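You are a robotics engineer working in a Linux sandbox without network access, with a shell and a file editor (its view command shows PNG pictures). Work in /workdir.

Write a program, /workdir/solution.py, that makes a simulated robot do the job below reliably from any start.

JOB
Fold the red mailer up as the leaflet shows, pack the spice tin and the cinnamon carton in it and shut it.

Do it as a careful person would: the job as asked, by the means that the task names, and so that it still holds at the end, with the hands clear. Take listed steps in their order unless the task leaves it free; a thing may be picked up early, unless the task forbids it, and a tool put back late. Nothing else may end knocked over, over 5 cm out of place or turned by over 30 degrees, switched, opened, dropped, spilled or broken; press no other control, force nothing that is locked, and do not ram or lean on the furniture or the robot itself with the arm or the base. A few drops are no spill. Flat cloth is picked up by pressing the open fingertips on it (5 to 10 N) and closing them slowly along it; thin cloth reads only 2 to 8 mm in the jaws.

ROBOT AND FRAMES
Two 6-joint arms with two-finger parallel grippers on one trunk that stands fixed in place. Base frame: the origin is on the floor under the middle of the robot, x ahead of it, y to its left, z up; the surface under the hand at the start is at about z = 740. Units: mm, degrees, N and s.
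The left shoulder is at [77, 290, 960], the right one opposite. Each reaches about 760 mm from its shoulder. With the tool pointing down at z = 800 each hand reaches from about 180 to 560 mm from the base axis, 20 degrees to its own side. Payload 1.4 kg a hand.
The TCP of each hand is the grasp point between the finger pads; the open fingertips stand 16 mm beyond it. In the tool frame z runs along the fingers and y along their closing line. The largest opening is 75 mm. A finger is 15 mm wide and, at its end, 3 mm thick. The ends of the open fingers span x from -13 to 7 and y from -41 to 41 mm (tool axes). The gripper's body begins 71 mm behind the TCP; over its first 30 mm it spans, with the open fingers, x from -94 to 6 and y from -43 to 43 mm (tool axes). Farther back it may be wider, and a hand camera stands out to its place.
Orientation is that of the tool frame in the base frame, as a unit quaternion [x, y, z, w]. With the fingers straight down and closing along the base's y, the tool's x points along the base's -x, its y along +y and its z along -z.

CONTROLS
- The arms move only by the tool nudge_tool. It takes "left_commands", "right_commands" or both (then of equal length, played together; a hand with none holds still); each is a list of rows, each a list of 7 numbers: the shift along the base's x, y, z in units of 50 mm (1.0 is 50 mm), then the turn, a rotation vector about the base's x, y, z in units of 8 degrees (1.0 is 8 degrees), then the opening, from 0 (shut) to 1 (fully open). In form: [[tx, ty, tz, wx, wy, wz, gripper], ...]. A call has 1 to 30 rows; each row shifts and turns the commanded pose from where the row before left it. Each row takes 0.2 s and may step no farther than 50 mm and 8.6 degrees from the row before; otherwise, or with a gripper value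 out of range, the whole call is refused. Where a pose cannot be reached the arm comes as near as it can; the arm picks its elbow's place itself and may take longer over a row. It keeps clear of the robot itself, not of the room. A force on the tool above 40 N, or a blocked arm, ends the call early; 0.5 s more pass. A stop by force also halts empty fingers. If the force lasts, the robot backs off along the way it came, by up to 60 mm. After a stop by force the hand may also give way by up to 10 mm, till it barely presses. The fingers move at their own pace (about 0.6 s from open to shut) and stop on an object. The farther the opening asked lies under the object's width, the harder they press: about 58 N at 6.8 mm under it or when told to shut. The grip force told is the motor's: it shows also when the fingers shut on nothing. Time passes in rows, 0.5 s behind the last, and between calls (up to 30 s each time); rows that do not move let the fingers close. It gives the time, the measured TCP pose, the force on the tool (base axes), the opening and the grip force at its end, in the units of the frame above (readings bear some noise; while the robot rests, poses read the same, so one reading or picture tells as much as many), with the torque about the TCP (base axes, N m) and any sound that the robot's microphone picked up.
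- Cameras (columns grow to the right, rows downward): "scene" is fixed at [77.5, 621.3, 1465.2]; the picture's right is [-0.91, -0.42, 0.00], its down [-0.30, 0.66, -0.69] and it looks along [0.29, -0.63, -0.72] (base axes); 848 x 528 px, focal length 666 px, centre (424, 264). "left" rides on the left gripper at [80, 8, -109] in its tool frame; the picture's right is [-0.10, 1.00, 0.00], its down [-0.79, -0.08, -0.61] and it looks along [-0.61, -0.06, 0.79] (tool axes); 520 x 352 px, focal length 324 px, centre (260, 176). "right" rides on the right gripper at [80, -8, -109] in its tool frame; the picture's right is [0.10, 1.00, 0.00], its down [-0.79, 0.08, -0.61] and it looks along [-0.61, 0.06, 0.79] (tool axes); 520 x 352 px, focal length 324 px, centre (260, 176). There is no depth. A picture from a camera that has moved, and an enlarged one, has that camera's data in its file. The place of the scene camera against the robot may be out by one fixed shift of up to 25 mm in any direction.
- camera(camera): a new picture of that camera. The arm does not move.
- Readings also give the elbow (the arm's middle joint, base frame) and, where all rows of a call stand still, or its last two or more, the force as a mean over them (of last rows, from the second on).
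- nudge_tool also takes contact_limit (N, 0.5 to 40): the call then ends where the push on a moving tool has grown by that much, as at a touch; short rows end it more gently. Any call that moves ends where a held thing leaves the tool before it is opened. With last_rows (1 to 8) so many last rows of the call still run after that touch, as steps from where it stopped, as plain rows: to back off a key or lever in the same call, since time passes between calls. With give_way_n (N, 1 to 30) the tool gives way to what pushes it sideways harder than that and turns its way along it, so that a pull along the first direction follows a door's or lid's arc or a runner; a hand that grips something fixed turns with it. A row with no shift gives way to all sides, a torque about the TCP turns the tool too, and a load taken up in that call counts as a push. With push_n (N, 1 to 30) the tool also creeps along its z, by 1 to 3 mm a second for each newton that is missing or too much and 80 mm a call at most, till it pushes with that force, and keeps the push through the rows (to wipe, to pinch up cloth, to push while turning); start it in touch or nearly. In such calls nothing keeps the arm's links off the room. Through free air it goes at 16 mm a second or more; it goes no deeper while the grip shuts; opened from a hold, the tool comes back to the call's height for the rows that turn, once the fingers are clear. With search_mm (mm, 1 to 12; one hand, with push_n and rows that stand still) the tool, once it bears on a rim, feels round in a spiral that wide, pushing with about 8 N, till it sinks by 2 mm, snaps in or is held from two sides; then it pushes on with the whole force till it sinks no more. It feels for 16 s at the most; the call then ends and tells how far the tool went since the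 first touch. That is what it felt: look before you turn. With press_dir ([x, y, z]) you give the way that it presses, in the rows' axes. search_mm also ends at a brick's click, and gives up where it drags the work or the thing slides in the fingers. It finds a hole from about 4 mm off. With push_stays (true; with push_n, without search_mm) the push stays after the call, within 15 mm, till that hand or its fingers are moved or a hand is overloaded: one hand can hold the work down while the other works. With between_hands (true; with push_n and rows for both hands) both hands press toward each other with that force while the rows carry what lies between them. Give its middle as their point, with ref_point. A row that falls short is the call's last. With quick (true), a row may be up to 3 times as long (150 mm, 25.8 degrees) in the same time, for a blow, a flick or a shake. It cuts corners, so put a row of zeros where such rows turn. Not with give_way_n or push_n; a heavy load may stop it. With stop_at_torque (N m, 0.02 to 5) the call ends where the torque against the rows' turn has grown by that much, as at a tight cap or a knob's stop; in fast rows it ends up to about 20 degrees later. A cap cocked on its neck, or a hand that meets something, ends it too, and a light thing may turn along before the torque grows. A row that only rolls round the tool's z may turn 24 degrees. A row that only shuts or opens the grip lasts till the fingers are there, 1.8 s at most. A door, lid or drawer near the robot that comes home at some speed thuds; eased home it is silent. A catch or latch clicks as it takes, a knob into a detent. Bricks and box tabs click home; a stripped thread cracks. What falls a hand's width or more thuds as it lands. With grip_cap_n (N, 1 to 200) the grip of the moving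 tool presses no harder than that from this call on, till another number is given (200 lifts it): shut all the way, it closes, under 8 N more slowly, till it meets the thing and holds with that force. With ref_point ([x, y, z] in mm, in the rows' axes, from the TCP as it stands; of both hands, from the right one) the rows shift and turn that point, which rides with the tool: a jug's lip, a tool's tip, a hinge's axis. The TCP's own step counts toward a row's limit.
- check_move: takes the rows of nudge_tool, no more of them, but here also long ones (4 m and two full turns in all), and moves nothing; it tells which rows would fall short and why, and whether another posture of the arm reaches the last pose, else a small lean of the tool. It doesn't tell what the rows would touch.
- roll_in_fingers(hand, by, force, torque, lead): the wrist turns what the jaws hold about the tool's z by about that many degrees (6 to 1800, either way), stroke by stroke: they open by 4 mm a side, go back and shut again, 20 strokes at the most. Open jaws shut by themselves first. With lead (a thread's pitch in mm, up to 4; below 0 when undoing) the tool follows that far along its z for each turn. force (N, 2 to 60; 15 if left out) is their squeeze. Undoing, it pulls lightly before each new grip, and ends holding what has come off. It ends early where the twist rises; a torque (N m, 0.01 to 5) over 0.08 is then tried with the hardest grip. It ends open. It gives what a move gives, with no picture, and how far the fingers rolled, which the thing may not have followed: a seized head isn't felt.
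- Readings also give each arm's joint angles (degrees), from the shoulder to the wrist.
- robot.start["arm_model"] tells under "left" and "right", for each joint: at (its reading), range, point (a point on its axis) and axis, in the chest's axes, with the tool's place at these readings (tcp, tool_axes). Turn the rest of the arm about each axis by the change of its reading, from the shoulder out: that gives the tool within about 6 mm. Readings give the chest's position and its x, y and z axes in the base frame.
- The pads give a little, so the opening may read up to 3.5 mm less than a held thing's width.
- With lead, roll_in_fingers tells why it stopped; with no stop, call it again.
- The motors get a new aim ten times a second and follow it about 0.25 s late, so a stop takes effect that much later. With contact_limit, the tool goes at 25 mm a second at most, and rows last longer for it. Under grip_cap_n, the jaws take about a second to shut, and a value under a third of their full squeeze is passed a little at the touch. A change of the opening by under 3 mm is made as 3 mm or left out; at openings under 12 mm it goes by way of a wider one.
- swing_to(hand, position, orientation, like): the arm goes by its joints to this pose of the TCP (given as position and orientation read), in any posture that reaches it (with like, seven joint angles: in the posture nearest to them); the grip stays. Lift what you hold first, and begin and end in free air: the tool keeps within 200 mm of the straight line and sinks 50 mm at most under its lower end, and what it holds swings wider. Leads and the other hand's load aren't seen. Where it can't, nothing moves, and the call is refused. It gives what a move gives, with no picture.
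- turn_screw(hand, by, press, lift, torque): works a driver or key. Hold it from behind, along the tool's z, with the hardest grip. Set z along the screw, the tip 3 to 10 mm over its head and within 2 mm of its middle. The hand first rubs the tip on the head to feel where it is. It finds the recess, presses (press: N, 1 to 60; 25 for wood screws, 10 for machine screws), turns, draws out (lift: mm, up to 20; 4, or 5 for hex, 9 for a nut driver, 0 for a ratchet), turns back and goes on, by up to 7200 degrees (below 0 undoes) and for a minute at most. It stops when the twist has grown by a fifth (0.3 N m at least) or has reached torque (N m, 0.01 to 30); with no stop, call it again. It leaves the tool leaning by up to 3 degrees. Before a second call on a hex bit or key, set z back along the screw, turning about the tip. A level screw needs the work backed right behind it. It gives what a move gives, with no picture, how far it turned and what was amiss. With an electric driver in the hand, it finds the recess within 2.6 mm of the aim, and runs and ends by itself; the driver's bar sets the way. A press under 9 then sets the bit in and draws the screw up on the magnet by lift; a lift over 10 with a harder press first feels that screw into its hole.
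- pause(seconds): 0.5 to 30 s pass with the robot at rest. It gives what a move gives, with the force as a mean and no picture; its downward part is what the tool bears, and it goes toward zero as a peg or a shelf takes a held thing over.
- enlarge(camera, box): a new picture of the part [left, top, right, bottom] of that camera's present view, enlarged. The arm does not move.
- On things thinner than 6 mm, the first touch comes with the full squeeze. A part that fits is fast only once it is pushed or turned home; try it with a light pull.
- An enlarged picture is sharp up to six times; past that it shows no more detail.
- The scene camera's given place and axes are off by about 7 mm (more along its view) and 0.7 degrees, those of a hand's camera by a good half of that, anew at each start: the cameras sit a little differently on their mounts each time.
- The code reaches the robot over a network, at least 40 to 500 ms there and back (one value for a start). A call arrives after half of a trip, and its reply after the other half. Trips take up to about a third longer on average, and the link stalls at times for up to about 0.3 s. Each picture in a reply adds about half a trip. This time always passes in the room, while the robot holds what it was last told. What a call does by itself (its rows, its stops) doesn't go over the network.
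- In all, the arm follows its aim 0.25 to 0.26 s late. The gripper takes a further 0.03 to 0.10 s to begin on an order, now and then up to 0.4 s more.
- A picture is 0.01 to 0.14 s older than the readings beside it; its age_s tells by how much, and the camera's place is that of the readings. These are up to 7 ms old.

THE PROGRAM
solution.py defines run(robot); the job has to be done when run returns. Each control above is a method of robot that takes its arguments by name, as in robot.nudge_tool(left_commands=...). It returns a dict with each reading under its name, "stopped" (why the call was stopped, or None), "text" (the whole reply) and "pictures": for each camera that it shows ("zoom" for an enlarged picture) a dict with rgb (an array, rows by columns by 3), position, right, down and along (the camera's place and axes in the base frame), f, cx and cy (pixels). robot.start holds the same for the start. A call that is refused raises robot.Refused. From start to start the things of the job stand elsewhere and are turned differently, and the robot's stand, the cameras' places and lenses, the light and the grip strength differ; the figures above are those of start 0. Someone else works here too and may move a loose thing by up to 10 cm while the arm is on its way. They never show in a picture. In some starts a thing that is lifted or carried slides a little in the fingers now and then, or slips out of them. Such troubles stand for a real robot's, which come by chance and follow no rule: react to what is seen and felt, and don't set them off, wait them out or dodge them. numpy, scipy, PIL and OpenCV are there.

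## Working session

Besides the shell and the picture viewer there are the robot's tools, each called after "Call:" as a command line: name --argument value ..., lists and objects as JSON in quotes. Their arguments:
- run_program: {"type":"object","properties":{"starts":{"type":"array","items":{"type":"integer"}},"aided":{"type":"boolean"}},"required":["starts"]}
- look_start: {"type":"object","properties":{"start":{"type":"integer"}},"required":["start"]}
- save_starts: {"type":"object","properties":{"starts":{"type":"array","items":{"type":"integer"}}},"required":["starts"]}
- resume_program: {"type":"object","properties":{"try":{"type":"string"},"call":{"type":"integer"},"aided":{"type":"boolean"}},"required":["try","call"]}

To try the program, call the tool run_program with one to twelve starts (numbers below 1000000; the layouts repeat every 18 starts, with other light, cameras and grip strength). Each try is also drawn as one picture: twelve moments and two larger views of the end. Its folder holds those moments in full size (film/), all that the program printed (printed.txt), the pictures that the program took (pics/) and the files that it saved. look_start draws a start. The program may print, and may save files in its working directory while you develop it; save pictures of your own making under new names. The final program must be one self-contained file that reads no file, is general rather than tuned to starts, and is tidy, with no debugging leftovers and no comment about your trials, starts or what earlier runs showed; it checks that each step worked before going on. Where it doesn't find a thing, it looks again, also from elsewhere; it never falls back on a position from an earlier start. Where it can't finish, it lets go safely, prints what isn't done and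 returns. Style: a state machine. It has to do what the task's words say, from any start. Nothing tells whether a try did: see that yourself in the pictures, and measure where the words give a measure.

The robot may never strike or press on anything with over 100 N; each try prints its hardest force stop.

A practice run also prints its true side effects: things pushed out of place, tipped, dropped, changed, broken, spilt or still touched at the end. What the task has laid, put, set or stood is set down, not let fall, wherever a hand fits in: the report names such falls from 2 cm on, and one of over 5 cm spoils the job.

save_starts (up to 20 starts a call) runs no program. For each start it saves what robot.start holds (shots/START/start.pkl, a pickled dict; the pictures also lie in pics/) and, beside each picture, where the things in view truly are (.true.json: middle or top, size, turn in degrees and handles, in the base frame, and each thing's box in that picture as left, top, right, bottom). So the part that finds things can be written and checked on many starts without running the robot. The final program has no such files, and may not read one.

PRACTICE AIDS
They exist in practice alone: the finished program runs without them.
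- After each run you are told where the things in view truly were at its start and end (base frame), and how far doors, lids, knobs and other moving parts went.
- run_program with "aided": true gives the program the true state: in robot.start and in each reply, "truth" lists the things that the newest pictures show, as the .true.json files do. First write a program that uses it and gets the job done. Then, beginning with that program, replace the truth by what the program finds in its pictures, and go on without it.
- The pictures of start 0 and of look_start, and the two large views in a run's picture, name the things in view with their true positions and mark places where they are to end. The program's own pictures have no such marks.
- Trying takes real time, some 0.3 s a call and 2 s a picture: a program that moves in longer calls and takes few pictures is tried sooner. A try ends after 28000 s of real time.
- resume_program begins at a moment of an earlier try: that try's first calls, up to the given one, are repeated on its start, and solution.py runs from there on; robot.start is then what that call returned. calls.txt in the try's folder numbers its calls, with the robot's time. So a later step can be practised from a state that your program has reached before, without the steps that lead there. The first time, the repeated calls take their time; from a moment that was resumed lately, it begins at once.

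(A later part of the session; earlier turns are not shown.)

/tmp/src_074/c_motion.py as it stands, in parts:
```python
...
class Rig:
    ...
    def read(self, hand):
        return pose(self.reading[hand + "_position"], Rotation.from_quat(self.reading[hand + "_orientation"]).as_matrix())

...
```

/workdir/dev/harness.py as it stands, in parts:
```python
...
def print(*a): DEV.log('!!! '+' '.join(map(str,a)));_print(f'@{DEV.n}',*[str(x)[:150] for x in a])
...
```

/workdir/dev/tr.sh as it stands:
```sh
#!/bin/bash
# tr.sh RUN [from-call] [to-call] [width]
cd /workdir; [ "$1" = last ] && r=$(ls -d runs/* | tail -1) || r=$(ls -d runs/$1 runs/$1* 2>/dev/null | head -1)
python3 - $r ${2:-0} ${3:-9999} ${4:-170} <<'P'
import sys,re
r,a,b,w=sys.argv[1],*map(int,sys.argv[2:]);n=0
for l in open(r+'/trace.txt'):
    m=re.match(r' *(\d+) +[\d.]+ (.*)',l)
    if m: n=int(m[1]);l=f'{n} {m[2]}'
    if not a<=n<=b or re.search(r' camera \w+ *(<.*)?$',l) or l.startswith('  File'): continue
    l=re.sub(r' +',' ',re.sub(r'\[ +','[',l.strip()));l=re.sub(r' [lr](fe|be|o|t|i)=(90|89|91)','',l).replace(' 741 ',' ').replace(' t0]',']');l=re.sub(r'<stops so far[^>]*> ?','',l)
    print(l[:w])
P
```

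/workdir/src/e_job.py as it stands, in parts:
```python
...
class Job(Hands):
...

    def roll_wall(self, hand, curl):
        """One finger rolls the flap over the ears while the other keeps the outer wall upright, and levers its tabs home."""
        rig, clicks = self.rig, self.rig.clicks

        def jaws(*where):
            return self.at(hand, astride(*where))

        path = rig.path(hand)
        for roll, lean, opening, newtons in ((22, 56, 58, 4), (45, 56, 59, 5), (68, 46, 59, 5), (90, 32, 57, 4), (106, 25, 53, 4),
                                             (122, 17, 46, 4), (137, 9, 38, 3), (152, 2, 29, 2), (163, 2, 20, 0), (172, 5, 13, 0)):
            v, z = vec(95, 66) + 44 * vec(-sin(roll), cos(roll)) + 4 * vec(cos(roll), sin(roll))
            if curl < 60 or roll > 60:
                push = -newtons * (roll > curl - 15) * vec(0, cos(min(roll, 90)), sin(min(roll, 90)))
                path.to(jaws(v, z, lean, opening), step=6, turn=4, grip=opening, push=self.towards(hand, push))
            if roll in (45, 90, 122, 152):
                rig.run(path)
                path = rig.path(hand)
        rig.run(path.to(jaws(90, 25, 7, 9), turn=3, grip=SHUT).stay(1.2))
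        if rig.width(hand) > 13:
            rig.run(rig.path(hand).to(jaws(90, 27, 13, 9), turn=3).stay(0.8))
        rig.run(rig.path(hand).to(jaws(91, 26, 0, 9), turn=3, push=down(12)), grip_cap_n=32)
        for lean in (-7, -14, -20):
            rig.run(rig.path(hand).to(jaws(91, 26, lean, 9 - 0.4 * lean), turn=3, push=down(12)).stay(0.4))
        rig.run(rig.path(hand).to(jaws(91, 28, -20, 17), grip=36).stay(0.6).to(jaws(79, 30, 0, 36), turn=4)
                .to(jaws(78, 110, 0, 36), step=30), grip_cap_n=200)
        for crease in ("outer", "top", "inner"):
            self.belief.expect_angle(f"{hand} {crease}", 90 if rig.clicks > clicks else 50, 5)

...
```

Call:
run_program --starts '[28,20,31,30,35,29,23,27]' --aided true

```text
start 28: the program ran to its end; ended at 839 s after 365 calls; force stops 0; side effects: none; picture: runs/075_start28/film.png
truly, at the start (base frame, mm): red mailer middle [279.0, -103.0, 741.0], turned -58.0 degrees; spice tin middle [295.0, 206.0, 750.0], turned -59.0 degrees; red mailer inside top [282.0, -101.0, 743.0], turned -58.0 degrees; cinnamon carton middle [358.0, -394.0, 750.0], turned 128.0 degrees; red mailer left back ear middle [290.0, 48.0, 741.0], turned to 0.0 degrees (shut 90.0, open 0.0); red mailer left outer wall middle [209.0, 8.0, 741.0], turned to -0.0 degrees (shut 90.0, open 0.0); red mailer left wall top middle [189.0, 38.0, 741.0], turned to 0.0 degrees (shut 90.0, open 0.0); red mailer back wall middle [356.0, -54.0, 741.0], turned to -0.0 degrees (shut 90.0, open 0.0); red mailer left inner wall middle [171.0, 68.0, 741.0], turned to 0.0 degrees (shut 90.0, open 0.0); red mailer left lid wing middle [373.0, 88.0, 741.0], turned to 0.0 degrees (shut 90.0, open 0.0); red mailer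 lid middle [432.0, -6.0, 741.0], turned to -0.0 degrees (shut 90.0, open 0.0); red mailer right front ear middle [267.0, -253.0, 741.0], turned to -0.0 degrees (shut 90.0, open 0.0); red mailer front wall middle [201.0, -151.0, 741.0], turned to 0.0 degrees (shut 90.0, open 0.0); red mailer right outer wall middle [348.0, -213.0, 741.0], turned to -0.0 degrees (shut 90.0, open 0.0); red mailer right wall top middle [368.0, -244.0, 741.0], turned to 0.0 degrees (shut 90.0, open 0.0); red mailer right inner wall middle [386.0, -274.0, 741.0], turned to 0.0 degrees (shut 90.0, open 0.0)
truly, at the end (base frame, mm): red mailer right wall top middle [374.0, -107.0, 807.0], turned to 90.2 degrees (shut 90.0, open 0.0); red mailer left wall top middle [376.0, 83.0, 807.0], turned to 78.2 degrees (shut 90.0, open 0.0); red mailer right lid wing middle [374.0, -97.0, 780.0], turned to 94.9 degrees (shut 90.0, open 0.0); red mailer right outer wall middle [373.0, -111.0, 774.0], turned to 89.6 degrees (shut 90.0, open 0.0); red mailer right inner wall middle [374.0, -104.0, 774.0], turned to 89.2 degrees (shut 90.0, open 0.0); red mailer left lid wing middle [376.0, 73.0, 780.0], turned to 95.3 degrees (shut 90.0, open 0.0); red mailer left outer wall middle [376.0, 86.0, 774.0], turned to 89.7 degrees (shut 90.0, open 0.0); red mailer left inner wall middle [376.0, 79.0, 776.0], turned to 101.0 degrees (shut 90.0, open 0.0); red mailer lid middle [375.0, -12.0, 804.0], turned to 91.2 degrees (shut 90.0, open 0.0); red mailer back wall middle [433.0, -13.0, 774.0], turned to 91.1 degrees (shut 90.0, open 0.0); red mailer tuck flap middle [318.0, -12.0, 773.0], turned to 88.4 degrees (shut 90.0, open 0.0); red mailer front wall middle [315.0, -12.0, 774.0], turned to 89.3 degrees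 (shut 90.0, open 0.0); leaflet middle [731.0, -100.0, 873.0], turned -90.0 degrees
truly, parts that move: red mailer left back ear turns from 90 (shut) to 0 (open) degrees: 0 at the start, -16 to 142.9 on the way, 89.5 at the end; red mailer left outer wall turns from 90 (shut) to 0 (open) degrees: -0 at the start, -0.6 to 90.6 on the way, 89.7 at the end; red mailer left wall top turns from 90 (shut) to 0 (open) degrees: 0 at the start, -0.7 to 81.7 on the way, 78.2 at the end; red mailer back wall turns from 90 (shut) to 0 (open) degrees: -0 at the start, -0.1 to 143.5 on the way, 91.1 at the end; red mailer left inner wall turns from 90 (shut) to 0 (open) degrees: 0 at the start, 0 to 112 on the way, 101 at the end; red mailer left lid wing turns from 90 (shut) to 0 (open) degrees: 0 at the start, -2.1 to 165.3 on the way, 95.3 at the end; red mailer lid turns from 90 (shut) to 0 (open) degrees: -0 at the start, -4.4 to 91.2 on the way, 91.2 at the end; red mailer right front ear turns from 90 (shut) to 0 (open) degrees: -0 at the start, -10.3 to 165.4 on the way, 89.5 at the end
@365 The mailer is folded, packed and shut.
again {'pack_tin': 5, 'tuck_in': 2}

start 20: the program ran to its end; ended at 714 s after 330 calls; force stops 0; side effects: none; picture: runs/075_start20/film.png
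truly, at the start (base frame, mm): red mailer middle [276.0, 40.0, 741.0], turned -69.0 degrees; spice tin middle [394.0, 361.0, 750.0], turned -165.0 degrees; red mailer inside top [280.0, 42.0, 743.0], turned -69.0 degrees; cinnamon carton middle [405.0, -292.0, 750.0], turned 107.0 degrees; red mailer left back ear middle [317.0, 186.0, 741.0], turned to 0.0 degrees (shut 90.0, open 0.0); red mailer left outer wall middle [229.0, 163.0, 741.0], turned to -0.0 degrees (shut 90.0, open 0.0); red mailer back wall middle [362.0, 73.0, 741.0], turned to -0.0 degrees (shut 90.0, open 0.0); red mailer left wall top middle [216.0, 196.0, 741.0], turned to 0.0 degrees (shut 90.0, open 0.0); red mailer left lid wing middle [406.0, 209.0, 741.0], turned to 0.0 degrees (shut 90.0, open 0.0); red mailer left inner wall middle [204.0, 229.0, 741.0], turned to 0.0 degrees (shut 90.0, open 0.0); red mailer lid middle [446.0, 105.0, 741.0], turned to -0.0 degrees (shut 90.0, open 0.0); red mailer left front ear middle [148.0, 121.0, 741.0], turned to -0.0 degrees (shut 90.0, open 0.0); red mailer front wall middle [191.0, 8.0, 741.0], turned to 0.0 degrees (shut 90.0, open 0.0); red mailer right back ear middle [404.0, -40.0, 741.0], turned to 0.0 degrees (shut 90.0, open 0.0); red mailer tuck flap middle [526.0, 136.0, 741.0], turned to -0.0 degrees (shut 90.0, open 0.0); red mailer right outer wall middle [323.0, -82.0, 741.0], turned to -0.0 degrees (shut 90.0, open 0.0)
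truly, at the end (base frame, mm): red mailer left wall top middle [387.0, 104.0, 807.0], turned to 78.9 degrees (shut 90.0, open 0.0); red mailer right wall top middle [382.0, -87.0, 806.0], turned to 91.3 degrees (shut 90.0, open 0.0); red mailer left lid wing middle [387.0, 94.0, 780.0], turned to 94.3 degrees (shut 90.0, open 0.0); red mailer left outer wall middle [387.0, 107.0, 774.0], turned to 89.7 degrees (shut 90.0, open 0.0); red mailer left inner wall middle [387.0, 100.0, 776.0], turned to 100.3 degrees (shut 90.0, open 0.0); red mailer right lid wing middle [383.0, -76.0, 780.0], turned to 95.4 degrees (shut 90.0, open 0.0); red mailer right outer wall middle [382.0, -90.0, 774.0], turned to 89.6 degrees (shut 90.0, open 0.0); red mailer right inner wall middle [382.0, -83.0, 774.0], turned to 88.1 degrees (shut 90.0, open 0.0); red mailer lid middle [385.0, 9.0, 804.0], turned to 91.2 degrees (shut 90.0, open 0.0); red mailer back wall middle [443.0, 7.0, 774.0], turned to 91.1 degrees (shut 90.0, open 0.0); red mailer front wall middle [325.0, 10.0, 774.0], turned to 89.2 degrees (shut 90.0, open 0.0); red mailer tuck flap middle [328.0, 10.0, 773.0], turned to 88.5 degrees (shut 90.0, open 0.0); leaflet middle [734.0, 50.0, 873.0], turned -90.0 degrees
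truly, parts that move: red mailer left back ear turns from 90 (shut) to 0 (open) degrees: 0 at the start, -13.6 to 143.6 on the way, 89.5 at the end; red mailer left outer wall turns from 90 (shut) to 0 (open) degrees: -0 at the start, -0 to 90.5 on the way, 89.7 at the end; red mailer back wall turns from 90 (shut) to 0 (open) degrees: -0 at the start, -0.1 to 143.1 on the way, 91.1 at the end; red mailer left wall top turns from 90 (shut) to 0 (open) degrees: 0 at the start, 0 to 83.5 on the way, 78.9 at the end; red mailer left lid wing turns from 90 (shut) to 0 (open) degrees: 0 at the start, -2.4 to 163.4 on the way, 94.3 at the end; red mailer left inner wall turns from 90 (shut) to 0 (open) degrees: 0 at the start, 0 to 109.4 on the way, 100.3 at the end; red mailer lid turns from 90 (shut) to 0 (open) degrees: -0 at the start, -3.2 to 91.2 on the way, 91.2 at the end; red mailer left front ear turns from 90 (shut) to 0 (open) degrees: -0 at the start, -0 to 157.4 on the way, 89.5 at the end
@330 The mailer is folded, packed and shut.
again {'centre': 3}

start 31: the program ran to its end; ended at 830 s after 345 calls; force stops 0; side effects: none; picture: runs/075_start31/film.png
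truly, at the start (base frame, mm): red mailer middle [464.0, 43.0, 741.0], turned -102.0 degrees; spice tin middle [570.0, 367.0, 750.0], turned 35.0 degrees; red mailer inside top [468.0, 42.0, 743.0], turned -102.0 degrees; cinnamon carton middle [623.0, -241.0, 750.0], turned -68.0 degrees; red mailer right inner wall middle [422.0, -155.0, 741.0], turned to 0.0 degrees (shut 90.0, open 0.0); red mailer right wall top middle [430.0, -121.0, 741.0], turned to 0.0 degrees (shut 90.0, open 0.0); red mailer left front ear middle [401.0, 180.0, 741.0], turned to -0.0 degrees (shut 90.0, open 0.0); red mailer right outer wall middle [437.0, -85.0, 741.0], turned to -0.0 degrees (shut 90.0, open 0.0); red mailer right front ear middle [351.0, -57.0, 741.0], turned to -0.0 degrees (shut 90.0, open 0.0); red mailer left inner wall middle [506.0, 240.0, 741.0], turned to 0.0 degrees (shut 90.0, open 0.0)
truly, at the end (base frame, mm): red mailer middle [405.0, 4.0, 741.0], turned -90.0 degrees; spice tin middle [388.0, 15.0, 753.0], turned -89.0 degrees; red mailer inside top [409.0, 4.0, 743.0], turned -90.0 degrees; cinnamon carton middle [438.0, -13.0, 753.0], turned -91.0 degrees; red mailer left lid wing middle [465.0, 116.0, 865.0], turned to 4.6 degrees (shut 90.0, open 0.0); red mailer right lid wing middle [445.0, -78.0, 865.0], turned to 100.5 degrees (shut 90.0, open 0.0); red mailer left inner wall middle [404.0, 127.0, 808.0], turned to 63.4 degrees (shut 90.0, open 0.0); red mailer left wall top middle [404.0, 153.0, 786.0], turned to 42.5 degrees (shut 90.0, open 0.0); red mailer right wall top middle [406.0, -91.0, 807.0], turned to 81.1 degrees (shut 90.0, open 0.0); red mailer left front ear middle [370.0, 99.0, 774.0], turned to 88.7 degrees (shut 90.0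, open 0.0); red mailer right outer wall middle [406.0, -94.0, 774.0], turned to 89.6 degrees (shut 90.0, open 0.0); red mailer left outer wall middle [404.0, 128.0, 762.0], turned to 39.4 degrees (shut 90.0, open 0.0); red mailer tuck flap middle [445.0, 4.0, 936.0], turned to 61.0 degrees (shut 90.0, open 0.0); red mailer right inner wall middle [406.0, -87.0, 776.0], turned to 98.2 degrees (shut 90.0, open 0.0); red mailer right back ear middle [439.0, -91.0, 773.0], turned to 89.5 degrees (shut 90.0, open 0.0); red mailer left back ear middle [438.0, 102.0, 773.0], turned to 83.8 degrees (shut 90.0, open 0.0)
truly, parts that move: red mailer right inner wall turns from 90 (shut) to 0 (open) degrees: 0 at the start, 0 to 109.3 on the way, 98.2 at the end; red mailer right wall top turns from 90 (shut) to 0 (open) degrees: 0 at the start, -0.6 to 92.1 on the way, 81.1 at the end; red mailer left front ear turns from 90 (shut) to 0 (open) degrees: -0 at the start, -0 to 162.4 on the way, 88.7 at the end; red mailer right outer wall turns from 90 (shut) to 0 (open) degrees: -0 at the start, -0.8 to 90.4 on the way, 89.6 at the end; red mailer right front ear turns from 90 (shut) to 0 (open) degrees: -0 at the start, -0 to 153.4 on the way, 89.5 at the end; red mailer left inner wall turns from 90 (shut) to 0 (open) degrees: 0 at the start, -0.1 to 113.2 on the way, 63.4 at the end; red mailer front wall turns from 90 (shut) to 0 (open) degrees: 0 at the start, 0 to 103.8 on the way, 87.6 at the end; red mailer left outer wall turns from 90 (shut) to 0 (open) degrees: -0 at the start, -0 to 91 on the way, 39.4 at the end
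@315 Could not fold the lid's left wing: the mailer is not where it should be
@329 Could not fold the lid's left wing: the mailer is not where it should be
again {'lay_blank': 4, 'right_wing': 3, 'left_wing': 5}

start 30: the program ran to its end; ended at 636 s after 280 calls; force stops 0; side effects: none; picture: runs/075_start30/film.png
truly, at the start (base frame, mm): red mailer middle [424.0, 90.0, 741.0], turned -72.0 degrees; spice tin middle [533.0, 431.0, 750.0], turned -173.0 degrees; red mailer inside top [427.0, 92.0, 743.0], turned -72.0 degrees; cinnamon carton middle [651.0, -188.0, 750.0], turned -6.0 degrees; red mailer left inner wall middle [360.0, 282.0, 741.0], turned to 0.0 degrees (shut 90.0, open 0.0); red mailer left wall top middle [371.0, 249.0, 741.0], turned to 0.0 degrees (shut 90.0, open 0.0); red mailer left outer wall middle [382.0, 215.0, 741.0], turned to -0.0 degrees (shut 90.0, open 0.0); red mailer left front ear middle [300.0, 177.0, 741.0], turned to -0.0 degrees (shut 90.0, open 0.0); red mailer left back ear middle [471.0, 234.0, 741.0], turned to 0.0 degrees (shut 90.0, open 0.0)
truly, at the end (base frame, mm): red mailer middle [421.0, -139.0, 741.0], turned -94.0 degrees; spice tin middle [404.0, -123.0, 753.0], turned 83.0 degrees; red mailer inside top [425.0, -139.0, 743.0], turned -94.0 degrees; cinnamon carton middle [453.0, -155.0, 753.0], turned 84.0 degrees; red mailer tuck flap middle [458.0, -141.0, 941.0], turned to 46.4 degrees (shut 90.0, open 0.0); red mailer lid middle [480.0, -143.0, 864.0], turned to 0.2 degrees (shut 90.0, open 0.0); red mailer right lid wing middle [472.0, -254.0, 864.0], turned to -0.9 degrees (shut 90.0, open 0.0); red mailer left lid wing middle [485.0, -32.0, 865.0],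 turned to 4.9 degrees (shut 90.0, open 0.0); red mailer right wall top middle [414.0, -233.0, 807.0], turned to 88.1 degrees (shut 90.0, open 0.0); red mailer front wall middle [362.0, -134.0, 774.0], turned to 90.0 degrees (shut 90.0, open 0.0); red mailer left wall top middle [428.0, -44.0, 807.0], turned to 79.1 degrees (shut 90.0, open 0.0); red mailer right inner wall middle [415.0, -230.0, 775.0], turned to 91.2 degrees (shut 90.0, open 0.0); red mailer right outer wall middle [414.0, -237.0, 774.0], turned to 89.6 degrees (shut 90.0, open 0.0); red mailer left inner wall middle [428.0, -47.0, 776.0], turned to 100.1 degrees (shut 90.0, open 0.0); red mailer left outer wall middle [428.0, -40.0, 774.0], turned to 89.7 degrees (shut 90.0, open 0.0); red mailer back wall middle [480.0, -143.0, 774.0], turned to 90.1 degrees (shut 90.0, open 0.0)
truly, parts that move: red mailer left inner wall turns from 90 (shut) to 0 (open) degrees: 0 at the start, -0.1 to 112.9 on the way, 100.1 at the end; red mailer left wall top turns from 90 (shut) to 0 (open) degrees: 0 at the start, 0 to 81.4 on the way, 79.1 at the end; red mailer left outer wall turns from 90 (shut) to 0 (open) degrees: -0 at the start, -0.1 to 90.4 on the way, 89.7 at the end; red mailer left front ear turns from 90 (shut) to 0 (open) degrees: -0 at the start, -0 to 155.7 on the way, 89.5 at the end; red mailer left back ear turns from 90 (shut) to 0 (open) degrees: 0 at the start, -17.9 to 147.1 on the way, 89.5 at the end; red mailer front wall turns from 90 (shut) to 0 (open) degrees: 0 at the start, 0 to 103.4 on the way, 90 at the end; red mailer right front ear turns from 90 (shut) to 0 (open) degrees: -0 at the start, -0 to 158.7 on the way, 89.5 at the end; red mailer right inner wall turns from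 90 (shut) to 0 (open) degrees: 0 at the start, 0 to 104.8 on the way, 91.2 at the end
@262 Could not fold the lid's right wing: the front wall is not in the jaws
@272 Could not fold the lid's right wing: the front wall is not in the jaws
again {'centre': 5, 'crease_back': 3, 'pack_tin': 5, 'right_wing': 5}

start 35: the program ran to its end; ended at 776 s after 373 calls; force stops 0; side effects: none; picture: runs/075_start35/film.png
truly, at the start (base frame, mm): red mailer middle [380.0, -160.0, 741.0], turned -94.0 degrees; spice tin middle [325.0, 228.0, 750.0], turned -57.0 degrees; red mailer inside top [384.0, -161.0, 743.0], turned -94.0 degrees; cinnamon carton middle [441.0, -566.0, 750.0], turned -82.0 degrees; red mailer right inner wall middle [368.0, -362.0, 741.0], turned to 0.0 degrees (shut 90.0, open 0.0); red mailer right wall top middle [370.0, -327.0, 741.0], turned to 0.0 degrees (shut 90.0, open 0.0); red mailer right front ear middle [283.0, -276.0, 741.0], turned to -0.0 degrees (shut 90.0, open 0.0); red mailer right outer wall middle [372.0, -291.0, 741.0], turned to -0.0 degrees (shut 90.0, open 0.0); red mailer right back ear middle [463.0, -287.0, 741.0], turned to 0.0 degrees (shut 90.0, open 0.0); red mailer front wall middle [289.0, -155.0, 741.0], turned to 0.0 degrees (shut 90.0, open 0.0); red mailer back wall middle [472.0, -166.0, 741.0], turned to -0.0 degrees (shut 90.0, open 0.0); red mailer right lid wing middle [555.0, -282.0, 741.0], turned to 0.0 degrees (shut 90.0, open 0.0); red mailer left inner wall middle [393.0, 41.0, 741.0], turned to 0.0 degrees (shut 90.0, open 0.0); red mailer lid middle [562.0, -172.0, 741.0], turned to -0.0 degrees (shut 90.0, open 0.0); red mailer left front ear middle [298.0, -34.0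, 741.0], turned to -0.0 degrees (shut 90.0, open 0.0); red mailer left wall top middle [391.0, 6.0, 741.0], turned to 0.0 degrees (shut 90.0, open 0.0)
truly, at the end (base frame, mm): red mailer middle [371.0, 9.0, 741.0], turned -88.0 degrees; red mailer left inner wall middle [366.0, 127.0, 811.0], turned to 61.8 degrees (shut 90.0, open 0.0); red mailer right wall top middle [375.0, -86.0, 807.0], turned to 80.8 degrees (shut 90.0, open 0.0); red mailer left wall top middle [365.0, 154.0, 791.0], turned to 41.9 degrees (shut 90.0, open 0.0); red mailer left back ear middle [399.0, 107.0, 772.0], turned to 87.0 degrees (shut 90.0, open 0.0); red mailer right lid wing middle [376.0, -75.0, 780.0], turned to 95.9 degrees (shut 90.0, open 0.0); red mailer left front ear middle [333.0, 103.0, 774.0], turned to 88.9 degrees (shut 90.0, open 0.0); red mailer right outer wall middle [375.0, -89.0, 774.0], turned to 89.6 degrees (shut 90.0, open 0.0); red mailer left outer wall middle [366.0, 131.0, 764.0], turned to 44.4 degrees (shut 90.0, open 0.0); red mailer right inner wall middle [375.0, -82.0, 776.0], turned to 98.5 degrees (shut 90.0, open 0.0); red mailer lid middle [372.0, 9.0, 804.0], turned to 91.6 degrees (shut 90.0, open 0.0); red mailer back wall middle [430.0, 12.0, 774.0], turned to 90.7 degrees (shut 90.0, open 0.0); red mailer tuck flap middle [315.0, 7.0, 773.0], turned to 87.9 degrees (shut 90.0, open 0.0); red mailer front wall middle [310.0, 6.0, 774.0], turned to 87.0 degrees (shut 90.0, open 0.0); leaflet middle [780.0, -81.0, 873.0], turned -92.0 degrees
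truly, parts that move: red mailer right inner wall turns from 90 (shut) to 0 (open) degrees: 0 at the start, 0 to 109 on the way, 98.5 at the end; red mailer right wall top turns from 90 (shut) to 0 (open) degrees: 0 at the start, 0 to 92.5 on the way, 80.8 at the end; red mailer right front ear turns from 90 (shut) to 0 (open) degrees: -0 at the start, -0 to 158.1 on the way, 89.5 at the end; red mailer right outer wall turns from 90 (shut) to 0 (open) degrees: -0 at the start, -0 to 90.7 on the way, 89.6 at the end; red mailer right back ear turns from 90 (shut) to 0 (open) degrees: 0 at the start, -16 to 140.1 on the way, 89.5 at the end; red mailer front wall turns from 90 (shut) to 0 (open) degrees: 0 at the start, 0 to 106.7 on the way, 87 at the end; red mailer back wall turns from 90 (shut) to 0 (open) degrees: -0 at the start, -0.1 to 143.5 on the way, 90.7 at the end; red mailer right lid wing turns from 90 (shut) to 0 (open) degrees: 0 at the start, 0 to 167.1 on the way, 95.9 at the end
@373 The mailer is folded, packed and shut.
again {'centre': 3, 'fold_tuck': 2, 'left_wing': 2}

start 29: the program ran to its end; ended at 618 s after 312 calls; force stops 0; side effects: none; picture: runs/075_start29/film.png
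truly, at the start (base frame, mm): red mailer middle [355.0, 100.0, 741.0], turned -99.0 degrees; spice tin middle [597.0, 327.0, 750.0], turned 117.0 degrees; red mailer inside top [359.0, 100.0, 743.0], turned -99.0 degrees; cinnamon carton middle [456.0, -301.0, 750.0], turned 80.0 degrees; red mailer right wall top middle [328.0, -64.0, 741.0], turned to 0.0 degrees (shut 90.0, open 0.0); red mailer right inner wall middle [322.0, -99.0, 741.0], turned to 0.0 degrees (shut 90.0, open 0.0); red mailer right outer wall middle [334.0, -29.0, 741.0], turned to -0.0 degrees (shut 90.0, open 0.0); red mailer right front ear middle [247.0, -5.0, 741.0], turned to -0.0 degrees (shut 90.0, open 0.0); red mailer right back ear middle [425.0, -34.0, 741.0], turned to 0.0 degrees (shut 90.0, open 0.0); red mailer right lid wing middle [517.0, -39.0, 741.0], turned to 0.0 degrees (shut 90.0, open 0.0); red mailer front wall middle [265.0, 115.0, 741.0], turned to 0.0 degrees (shut 90.0, open 0.0); red mailer back wall middle [446.0, 86.0, 741.0], turned to -0.0 degrees (shut 90.0, open 0.0); red mailer lid middle [534.0, 71.0, 741.0], turned to -0.0 degrees (shut 90.0, open 0.0); red mailer left inner wall middle [388.0, 300.0, 741.0], turned to 0.0 degrees (shut 90.0, open 0.0); red mailer left wall top middle [382.0, 265.0, 741.0], turned to 0.0 degrees (shut 90.0, open 0.0); red mailer left outer wall middle [377.0, 230.0, 741.0], turned to -0.0 degrees (shut 90.0, open 0.0)
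truly, at the end (base frame, mm): red mailer left inner wall middle [386.0, 117.0, 810.0], turned to 63.4 degrees (shut 90.0, open 0.0); red mailer right wall top middle [380.0, -97.0, 807.0], turned to 81.2 degrees (shut 90.0, open 0.0); red mailer left wall top middle [386.0, 144.0, 790.0], turned to 40.7 degrees (shut 90.0, open 0.0); red mailer right lid wing middle [381.0, -87.0, 780.0], turned to 93.9 degrees (shut 90.0, open 0.0); red mailer right outer wall middle [380.0, -100.0, 774.0], turned to 89.6 degrees (shut 90.0, open 0.0); red mailer right inner wall middle [380.0, -93.0, 776.0], turned to 98.1 degrees (shut 90.0, open 0.0); red mailer left front ear middle [352.0, 95.0, 773.0], turned to 88.4 degrees (shut 90.0, open 0.0); red mailer left back ear middle [417.0, 94.0, 772.0], turned to 87.4 degrees (shut 90.0, open 0.0); red mailer left outer wall middle [386.0, 120.0, 764.0], turned to 44.2 degrees (shut 90.0, open 0.0); red mailer lid middle [383.0, -2.0, 804.0], turned to 91.1 degrees (shut 90.0, open 0.0); red mailer back wall middle [441.0, -3.0, 774.0], turned to 91.2 degrees (shut 90.0, open 0.0); red mailer tuck flap middle [326.0, 0.0, 773.0], turned to 88.5 degrees (shut 90.0, open 0.0); red mailer front wall middle [323.0, 0.0, 774.0], turned to 88.4 degrees (shut 90.0, open 0.0); leaflet middle [778.0, 120.0, 873.0], turned -89.0 degrees
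truly, parts that move: red mailer right wall top turns from 90 (shut) to 0 (open) degrees: 0 at the start, -0.8 to 92.6 on the way, 81.2 at the end; red mailer right inner wall turns from 90 (shut) to 0 (open) degrees: 0 at the start, 0 to 109.1 on the way, 98.1 at the end; red mailer right outer wall turns from 90 (shut) to 0 (open) degrees: -0 at the start, -0 to 90.6 on the way, 89.6 at the end; red mailer right front ear turns from 90 (shut) to 0 (open) degrees: -0 at the start, -8 to 161.5 on the way, 89.5 at the end; red mailer right back ear turns from 90 (shut) to 0 (open) degrees: 0 at the start, -17.6 to 146.1 on the way, 89.5 at the end; red mailer right lid wing turns from 90 (shut) to 0 (open) degrees: 0 at the start, -3.4 to 164.7 on the way, 93.9 at the end; red mailer front wall turns from 90 (shut) to 0 (open) degrees: 0 at the start, 0 to 101.8 on the way, 88.4 at the end; red mailer back wall turns from 90 (shut) to 0 (open) degrees: -0 at the start, -0.1 to 144.1 on the way, 91.2 at the end
@312 The mailer is folded, packed and shut.

start 23: the program ran to its end; ended at 21 s after 18 calls; force stops 0; side effects: none; picture: runs/075_start23/film.png
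truly, at the start (base frame, mm): red mailer middle [308.0, 69.0, 741.0], turned -106.0 degrees; spice tin middle [349.0, 380.0, 750.0], turned -50.0 degrees; red mailer inside top [312.0, 67.0, 743.0], turned -106.0 degrees; cinnamon carton middle [338.0, -305.0, 750.0], turned -141.0 degrees; red mailer right back ear middle [362.0, -73.0, 741.0], turned to 0.0 degrees (shut 90.0, open 0.0); red mailer right wall top middle [262.0, -92.0, 741.0], turned to 0.0 degrees (shut 90.0, open 0.0); red mailer right outer wall middle [272.0, -57.0, 741.0], turned to -0.0 degrees (shut 90.0, open 0.0); red mailer right inner wall middle [253.0, -126.0, 741.0], turned to 0.0 degrees (shut 90.0, open 0.0); red mailer right lid wing middle [453.0, -88.0, 741.0], turned to 0.0 degrees (shut 90.0, open 0.0); red mailer right front ear middle [188.0, -24.0, 741.0], turned to -0.0 degrees (shut 90.0, open 0.0); red mailer back wall middle [396.0, 44.0, 741.0], turned to -0.0 degrees (shut 90.0, open 0.0); red mailer left outer wall middle [343.0, 195.0, 741.0], turned to -0.0 degrees (shut 90.0, open 0.0); red mailer left front ear middle [254.0, 210.0, 741.0], turned to -0.0 degrees (shut 90.0, open 0.0); red mailer front wall middle [220.0, 93.0, 741.0], turned to 0.0 degrees (shut 90.0, open 0.0); red mailer left wall top middle [353.0, 229.0, 741.0], turned to 0.0 degrees (shut 90.0, open 0.0); red mailer lid middle [482.0, 19.0, 741.0], turned to -0.0 degrees (shut 90.0, open 0.0)
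truly, at the end (base frame, mm): red mailer middle [308.0, 69.0, 741.0], turned -106.0 degrees; spice tin middle [349.0, 380.0, 750.0], turned -50.0 degrees; red mailer inside top [312.0, 67.0, 743.0], turned -106.0 degrees; cinnamon carton middle [386.0, -261.0, 750.0], turned -141.0 degrees; red mailer right inner wall middle [253.0, -126.0, 741.0], turned to 0.0 degrees (shut 90.0, open 0.0); red mailer right wall top middle [262.0, -92.0, 741.0], turned to 0.0 degrees (shut 90.0, open 0.0); red mailer right back ear middle [362.0, -73.0, 741.0], turned to 0.0 degrees (shut 90.0, open 0.0); red mailer right lid wing middle [453.0, -88.0, 741.0], turned to 0.0 degrees (shut 90.0, open 0.0); red mailer right outer wall middle [272.0, -57.0, 741.0], turned to -0.0 degrees (shut 90.0, open 0.0); red mailer left inner wall middle [363.0, 263.0, 741.0], turned to 0.0 degrees (shut 90.0, open 0.0); red mailer left wall top middle [353.0, 229.0, 741.0], turned to 0.0 degrees (shut 90.0, open 0.0); red mailer left outer wall middle [343.0, 195.0, 741.0], turned to -0.0 degrees (shut 90.0, open 0.0); red mailer left front ear middle [254.0, 210.0, 741.0], turned to -0.0 degrees (shut 90.0, open 0.0); red mailer left back ear middle [428.0, 161.0, 741.0], turned to 0.0 degrees (shut 90.0, open 0.0); red mailer right front ear middle [188.0, -24.0, 741.0], turned to -0.0 degrees (shut 90.0, open 0.0); red mailer back wall middle [396.0, 44.0, 741.0], turned to -0.0 degrees (shut 90.0, open 0.0)
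truly, parts that move: red mailer right back ear turns from 90 (shut) to 0 (open) degrees: 0 at the start, 0 to 0 on the way, 0 at the end; red mailer right wall top turns from 90 (shut) to 0 (open) degrees: 0 at the start, 0 to 0 on the way, 0 at the end; red mailer right outer wall turns from 90 (shut) to 0 (open) degrees: -0 at the start, -0 to -0 on the way, -0 at the end; red mailer right inner wall turns from 90 (shut) to 0 (open) degrees: 0 at the start, 0 to 0 on the way, 0 at the end; red mailer right lid wing turns from 90 (shut) to 0 (open) degrees: 0 at the start, 0 to 0 on the way, 0 at the end; red mailer right front ear turns from 90 (shut) to 0 (open) degrees: -0 at the start, -0 to -0 on the way, -0 at the end; red mailer back wall turns from 90 (shut) to 0 (open) degrees: -0 at the start, -0 to -0 on the way, -0 at the end; red mailer left outer wall turns from 90 (shut) to 0 (open) degrees: -0 at the start, -0 to -0 on the way, -0 at the end
@18 Could not clear the way to the bench: the cinnamon carton is not in the jaws
_pickle.PicklingError: Can't pickle <class '<run_path>.Ware'>: import of module '<run_path>' failed in ['snap']
again {'clear_way': 2}

start 27: the program ran to its end; ended at 814 s after 371 calls; force stops 0; side effects: none; picture: runs/075_start27/film.png
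truly, at the start (base frame, mm): red mailer middle [291.0, 43.0, 741.0], turned -97.0 degrees; spice tin middle [266.0, 325.0, 750.0], turned 164.0 degrees; red mailer inside top [295.0, 42.0, 743.0], turned -97.0 degrees; cinnamon carton middle [524.0, -256.0, 750.0], turned -109.0 degrees; red mailer right back ear middle [365.0, -89.0, 741.0], turned to 0.0 degrees (shut 90.0, open 0.0); red mailer right outer wall middle [274.0, -87.0, 741.0], turned to -0.0 degrees (shut 90.0, open 0.0); red mailer right wall top middle [270.0, -123.0, 741.0], turned to 0.0 degrees (shut 90.0, open 0.0); red mailer right inner wall middle [265.0, -158.0, 741.0], turned to 0.0 degrees (shut 90.0, open 0.0); red mailer back wall middle [382.0, 31.0, 741.0], turned to -0.0 degrees (shut 90.0, open 0.0); red mailer right lid wing middle [457.0, -90.0, 741.0], turned to 0.0 degrees (shut 90.0, open 0.0); red mailer left outer wall middle [307.0, 173.0, 741.0], turned to -0.0 degrees (shut 90.0, open 0.0); red mailer left wall top middle [312.0, 209.0, 741.0], turned to 0.0 degrees (shut 90.0, open 0.0); red mailer right front ear middle [186.0, -66.0, 741.0], turned to -0.0 degrees (shut 90.0, open 0.0); red mailer left inner wall middle [316.0, 244.0, 741.0], turned to 0.0 degrees (shut 90.0, open 0.0); red mailer left front ear middle [217.0, 175.0, 741.0], turned to -0.0 degrees (shut 90.0, open 0.0); red mailer left back ear middle [395.0, 152.0, 741.0], turned to 0.0 degrees (shut 90.0, open 0.0)
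truly, at the end (base frame, mm): red mailer right wall top middle [407.0, -95.0, 807.0], turned to 83.4 degrees (shut 90.0, open 0.0); red mailer left wall top middle [409.0, 95.0, 807.0], turned to 78.1 degrees (shut 90.0, open 0.0); red mailer right lid wing middle [408.0, -85.0, 780.0], turned to 95.4 degrees (shut 90.0, open 0.0); red mailer right outer wall middle [407.0, -99.0, 774.0], turned to 89.6 degrees (shut 90.0, open 0.0); red mailer right inner wall middle [407.0, -92.0, 775.0], turned to 95.9 degrees (shut 90.0, open 0.0); red mailer left lid wing middle [409.0, 85.0, 780.0], turned to 93.6 degrees (shut 90.0, open 0.0); red mailer left outer wall middle [409.0, 98.0, 774.0], turned to 89.7 degrees (shut 90.0, open 0.0); red mailer left inner wall middle [409.0, 91.0, 776.0], turned to 101.1 degrees (shut 90.0, open 0.0); red mailer lid middle [408.0, 0.0, 804.0], turned to 91.1 degrees (shut 90.0, open 0.0); red mailer back wall middle [466.0, -1.0, 774.0], turned to 91.2 degrees (shut 90.0, open 0.0); red mailer tuck flap middle [351.0, 0.0, 773.0], turned to 88.5 degrees (shut 90.0, open 0.0); red mailer front wall middle [348.0, 0.0, 774.0], turned to 89.2 degrees (shut 90.0, open 0.0); leaflet middle [731.0, 0.0, 873.0], turned -90.0 degrees
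truly, parts that move: red mailer right back ear turns from 90 (shut) to 0 (open) degrees: 0 at the start, -14.4 to 144.5 on the way, 89.5 at the end; red mailer right outer wall turns from 90 (shut) to 0 (open) degrees: -0 at the start, -0 to 90.4 on the way, 89.6 at the end; red mailer right wall top turns from 90 (shut) to 0 (open) degrees: 0 at the start, 0 to 99.4 on the way, 83.4 at the end; red mailer right inner wall turns from 90 (shut) to 0 (open) degrees: 0 at the start, 0 to 108.5 on the way, 95.9 at the end; red mailer back wall turns from 90 (shut) to 0 (open) degrees: -0 at the start, -0.1 to 143 on the way, 91.2 at the end; red mailer right lid wing turns from 90 (shut) to 0 (open) degrees: 0 at the start, 0 to 165.7 on the way, 95.4 at the end; red mailer left outer wall turns from 90 (shut) to 0 (open) degrees: -0 at the start, -0 to 90.7 on the way, 89.7 at the end; red mailer left wall top turns from 90 (shut) to 0 (open) degrees: 0 at the start, -0.6 to 82.1 on the way, 78.1 at the end
@371 The mailer is folded, packed and shut.
again {'centre': 3, 'pack_tight': 3}
```

```bash
cd /workdir; for s in 29 28; do echo == $s; dev/tr.sh 075_start$s 0 400 175 | sed -n '/--- left_wall/,/--- right_wall/p' | grep "roll_wall\|prop" | sed 's/lag\[[^]]*\] //;s/roll_wall //' | cut -c1-130; done; for s in 29 31 35; do echo == $s; dev/tr.sh 075_start$s 0 400 250 | sed -n '/--- right_wall/,$p' | grep "LOW\|LIW\|LWT" | cut -c1-190|head -4; done; echo; grep -c click runs/074*/trace.txt runs/075*/trace.txt | tr '\n' ' '
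```

```text
== 29
130 prop_back l:[67 82 31] F[-7 -1 3] w0 [401 9 0] BW=83
131 prop_back l:[28 203 72] F[5 2 -3] w0 [401 9 0]
136 l:[-26 82 73] F[2 3 3] w58 [401 6 -1] LFE=91 LIW=13 LWT=33
137 l:[-25 79 50] F[-1 1 1] w56 [401 7 -1] LBE=95 LFE=96 LIW=26 LWT=69
138 l:[-24 77 38] F[-3 2 4] w46 [401 7 -1] BW=82 LFE=91 LIW=46 LWT=75
139 l:[-22 84 30] F[-2 1 3] w29 [401 7 -1] LBE=89 LFE=89 LIW=78 LOW=88
140 l:[-22 95 30] F[1 -8 4] w9 [402 9 743 -1 t1] LIW=115 LOW=90 LWT=64
141 l:[-23 94 27] F[-3 3 13] w9 [402 9 -1] LIW=113 LWT=67
142 l:[-23 94 26] F[-3 7 13] w10 [402 9 -1] LIW=110 LWT=70
143 l:[-23 95 26] F[-1 8 11] w14 [402 9 -1] LIW=106 LWT=75
144 l:[-23 96 25] F[-1 8 11] w18 [402 9 -1] BW=83 LIW=104 LWT=77
145 l:[-22 95 109] F[-2 1 -3] w36 [402 9 -1] LIW=106 LWT=73
== 28
149 prop_back l:[72 83 32] F[-7 -2 4] w0 [385 1 -1] BW=83
150 prop_back l:[31 207 70] F[5 2 -3] w0 [385 1 -1]
155 l:[-23 86 71] F[-1 2 4] w58 [385 -1 -1] LIW=13 LWT=37
156 l:[-23 81 50] F[-2 1 0] w58 [385 -1 -1] LBE=94 LFE=94 LIW=28 LWT=69
157 l:[-21 80 37] F[0 0 3] w46 [385 -1 -1] LFE=91 LIW=46 LWT=79
158 l:[-21 86 29] F[-1 2 3] w29 [385 -1 -2] LBE=90 LIW=74 LOW=89 LWT=80
159 l:[-20 97 29] F[2 -6 5] w9 [386 1 743 -1 t1] BW=83 LIW=112 LWT=68
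160 l:[-21 97 27] F[-2 2 15] w9 [386 1 -1] LIW=108 LWT=73
161 l:[-21 97 26] F[-4 7 13] w10 [386 1 -1] LIW=102 LOW=90 LWT=78
162 l:[-21 98 26] F[-2 8 12] w15 <heard:click, click> [386 1 -1] LIW=100 LWT=81
163 l:[-21 99 26] F[-2 11 12] w19 [386 1 -1]
164 l:[-21 96 107] F[1 1 -3] w36 [386 1 742 -1 t1] FW=86
== 29
237 hold_front l:[-60 56 27] lag[1 2 -1] F[-1 1 4] w2 [407 6 742 0] carton[442 2 753 90 0]in[35 -4 13] FW=88 LIW=91 LOW=86 LWT=51 lid=-0 tin[391 6 753 86 0]in[-16 0 13]
249 release_front l:[-69 60 105] lag[-1 2 1] F[4 -1 0] w40 [406 -2 -4] carton[439 -8 753 86 0]in[33 -4 13] LBE=86 LIW=65 LOW=51 LWT=42 tin[388 0 753 82 0]in[-18 1 13]
261 fold_wing l:[48 96 114] lag[4 4 2] F[6 4 -2] w50 [394 0 742 1] carton[428 -3 753 91 0]in[34 -4 13] LIW=71 LLW=71 LOW=53 LWT=45 lid=1
263 fold_wing l:[55 51 115] lag[0 -2 1] F[-4 0 3] w16 [396 -2 -1] LIW=66 LLW=157 LWT=42 lid=0
== 31
244 fold_tuck l:[59 60 134] lag[0 -2 -2] F[-3 1 3] w2 [395 14 2] BW=88 carton[430 -2 753 -89 0]in[34 -17 13] LIW=106 tin[381 23 753 -89 0]in[-14 9 13]
271 fold_wing r:[53 -52 115] lag[2 3 1] F[-7 -3 3] w27 [395 8 742 1] LWT=72 lid=-3 RLW=154
272 pause [395 8 1] LIW=92 LOW=87 LWT=52 lid=-1 RLW=167
274 release_front l:[-64 58 107] lag[-4 -1 -1] F[0 0 -1] w40 [400 14 -2] carton[433 -3 753 -92 0]in[34 -16 13] FW=87 LBE=86 LFE=89 LIW=64 LOW=51 LWT=43 lid=1 tin[384 25 753 -91 0]in[-16 10 1
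== 35
260 fold_tuck l:[59 56 135] lag[0 2 -3] F[-3 1 3] w2 [369 -14 1] carton[402 -33 753 92 0]in[33 -20 13] LWT=73 tin[352 -15 753 -90 0]in[-17 -1 13]
285 fold_wing r:[55 -51 115] lag[0 2 1] F[-2 -2 2] w12 [373 -1 1] LBE=89 LIW=89 LOW=86 LWT=53 RLW=167
288 release_front l:[-60 58 106] lag[-2 4 0] F[1 -2 -1] w40 [382 4 -2] carton[412 -16 753 89 0]in[31 -19 13] FW=87 LBE=86 LIW=63 LOW=51 LWT=43 lid=1 tin[362 5 753 -92 0]in[-20 0 13]
300 fold_wing l:[67 105 117] lag[-15 -5 -1] F[7 7 0] w50 [376 8 743 3 t1] carton[408 -9 755 94 1]in[31 -19 15] LIW=65 LLW=13 lid=10 tin[356 7 754 -86 1]in[-20 0 14]

runs/074_start1/trace.txt:2 runs/074_start10/trace.txt:0 runs/074_start13/trace.txt:0 runs/074_start16/trace.txt:2 runs/074_start2/trace.txt:0 runs/074_start3/trace.txt:2 runs/074_start4/trace.txt:2 runs/074_start8/trace.txt:2 runs/075_start20/trace.txt:2 runs/075_start23/trace.txt:0 runs/075_start27/trace.txt:2 runs/075_start28/trace.txt:2 runs/075_start29/trace.txt:1 runs/075_start30/trace.txt:2 runs/075_start31/trace.txt:1 runs/075_start35/trace.txt:1 
```

```bash
cd /workdir; for r in 074_start4 074_start8 074_start1 074_start3 074_start16 075_start28 075_start29 075_start31 075_start35 075_start20 075_start30; do echo -n "$r: "; python3 - $r <<'E'
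import re,sys
t=open(f'runs/{sys.argv[1]}/trace.txt').read();t=t[t.index('--- crease_back'):t.index('--- pack_tin')]
out=[]
for l in t.splitlines():
    if l.startswith('---'): out.append('|'+l.split()[1][:7])
    m=re.search(r' BW=(\d+)',l)
    if m: out.append(m[1])
    if 'click' in l: out.append('CLICK')
print(*out)
E
done; echo; dev/tr.sh 074_start3 0 400 175 | sed -n '/--- left_wall/,/--- right_wall/p' | grep "roll_wall\|prop" | sed 's/lag\[[^]]*\] //;s/roll_wall //' | cut -c1-130;dev/tr.sh 075_start29 0 400 175 | sed -n '/--- right_wall/,/--- pack/p' | grep "roll_wall\|prop" | sed 's/lag\[[^]]*\] //;s/roll_wall //' | cut -c1-130
```

```text
074_start4: |crease_ 143 150 88 |lean_ba 75 |raise_f |right_e 65 |left_ea 60 64 |left_wa 88 86 CLICK 87 |right_w CLICK 89
074_start8: |crease_ 143 150 88 |lean_ba 76 |raise_f |right_e 65 |left_ea |left_wa 89 83 86 CLICK 88 |right_w CLICK 89
074_start1: |crease_ 67 144 150 88 |lean_ba 77 |raise_f |right_e 71 |left_ea 59 65 |left_wa 89 87 CLICK |right_w CLICK
074_start3: |crease_ 67 143 146 86 |lean_ba 87 76 |raise_f |right_e 59 63 |left_ea |left_wa 86 82 84 CLICK 87 |right_w CLICK 89
074_start16: |crease_ 144 149 88 |lean_ba 76 |raise_f |right_e 64 |left_ea 61 65 |left_wa 89 87 85 CLICK 88 |right_w CLICK 89
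075_start28: |crease_ 139 144 83 |lean_ba 86 77 |raise_f |right_e 62 |left_ea 56 64 |left_wa 83 82 83 CLICK 87 |right_w CLICK 89
075_start29: |crease_ 140 144 83 |lean_ba 76 |raise_f |right_e 60 |left_ea 58 61 |left_wa 83 80 82 83 |right_w 85 CLICK 87
075_start31: |crease_ 139 143 82 |lean_ba 77 |raise_f |right_e 56 60 |left_ea |left_wa 83 80 82 83 |right_w CLICK 87
075_start35: |crease_ 139 144 82 |lean_ba 80 74 |raise_f |right_e 59 60 |left_ea |left_wa 92 83 81 82 |right_w 84 CLICK 87
075_start20: |crease_ 141 143 83 |lean_ba 84 75 |raise_f |right_e 59 |left_ea 61 58 61 |left_wa 83 81 82 CLICK 87 |right_w CLICK 89
075_start30: |crease_ 87 48 |crease_ |centre 45 |centre |crease_ 139 144 83 |lean_ba 75 |raise_f |right_e 59 61 |left_ea 57 61 |left_wa 84 82 84 CLICK 87 |right_w CLICK 89

148 prop_back l:[70 84 28] F[-4 0 2] w0 [386 3 2] BW=86
149 prop_back l:[30 205 71] F[4 2 -3] w0 [386 3 2]
154 l:[-27 83 72] F[-2 4 5] w58 [388 -2 1] LBE=92 LIW=13 LWT=33
155 l:[-26 78 50] F[1 0 0] w58 [388 -2 1] LIW=19 LWT=77
156 l:[-25 77 37] F[-3 3 4] w46 [388 -2 1] BW=84 LIW=37 LWT=88
157 l:[-24 83 28] F[-2 3 2] w27 [389 -2 1] LBE=90 LFE=89 LIW=65 LWT=92
158 l:[-23 92 28] F[2 -7 4] w10 [389 -1 742 1] LIW=109 LWT=70
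159 l:[-24 93 26] F[-2 3 14] w9 [389 -1 1] LWT=72
160 l:[-24 93 26] F[-4 7 15] w10 [389 -1 1] LIW=103 LWT=77
161 l:[-24 94 26] F[-3 8 13] w14 <heard:click, click> [389 -1 1] LIW=100 LWT=81
162 l:[-24 95 26] F[-1 6 12] w19 [389 -1 1]
163 l:[-22 96 108] F[0 0 -3] w36 [389 -1 742 1] BW=87 FW=86
155 r:[-25 -84 71] F[-1 -4 4] w58 [403 9 742 0] RBE=92 RIW=13 RWT=38
156 r:[-24 -80 49] F[0 -1 -1] w55 [403 9 742 0] RIW=15 RWT=84
157 r:[-23 -82 37] F[-4 -3 4] w45 [403 9 742 0] RIW=38 RWT=90
158 r:[-22 -89 29] F[-2 -2 2] w27 [403 9 742 0] BW=85 RBE=89 RFE=89 RIW=65 ROW=89 RWT=93
159 r:[-21 -97 29] F[2 5 5] w10 [404 9 742 0] RIW=109 RWT=70
160 r:[-22 -98 28] F[-3 -3 15] w9 [404 9 0] RWT=72
161 r:[-22 -98 28] F[-2 -6 15] w11 <heard:click, click> [404 9 0] RIW=101 ROW=90 RWT=80
162 r:[-22 -100 28] F[-2 -9 14] w15 [404 9 0] RIW=99 RWT=81
163 r:[-22 -101 28] F[-2 -10 13] w20 [404 9 0]
164 r:[-23 -96 108] F[0 0 -2] w36 [404 9 742 0]
```

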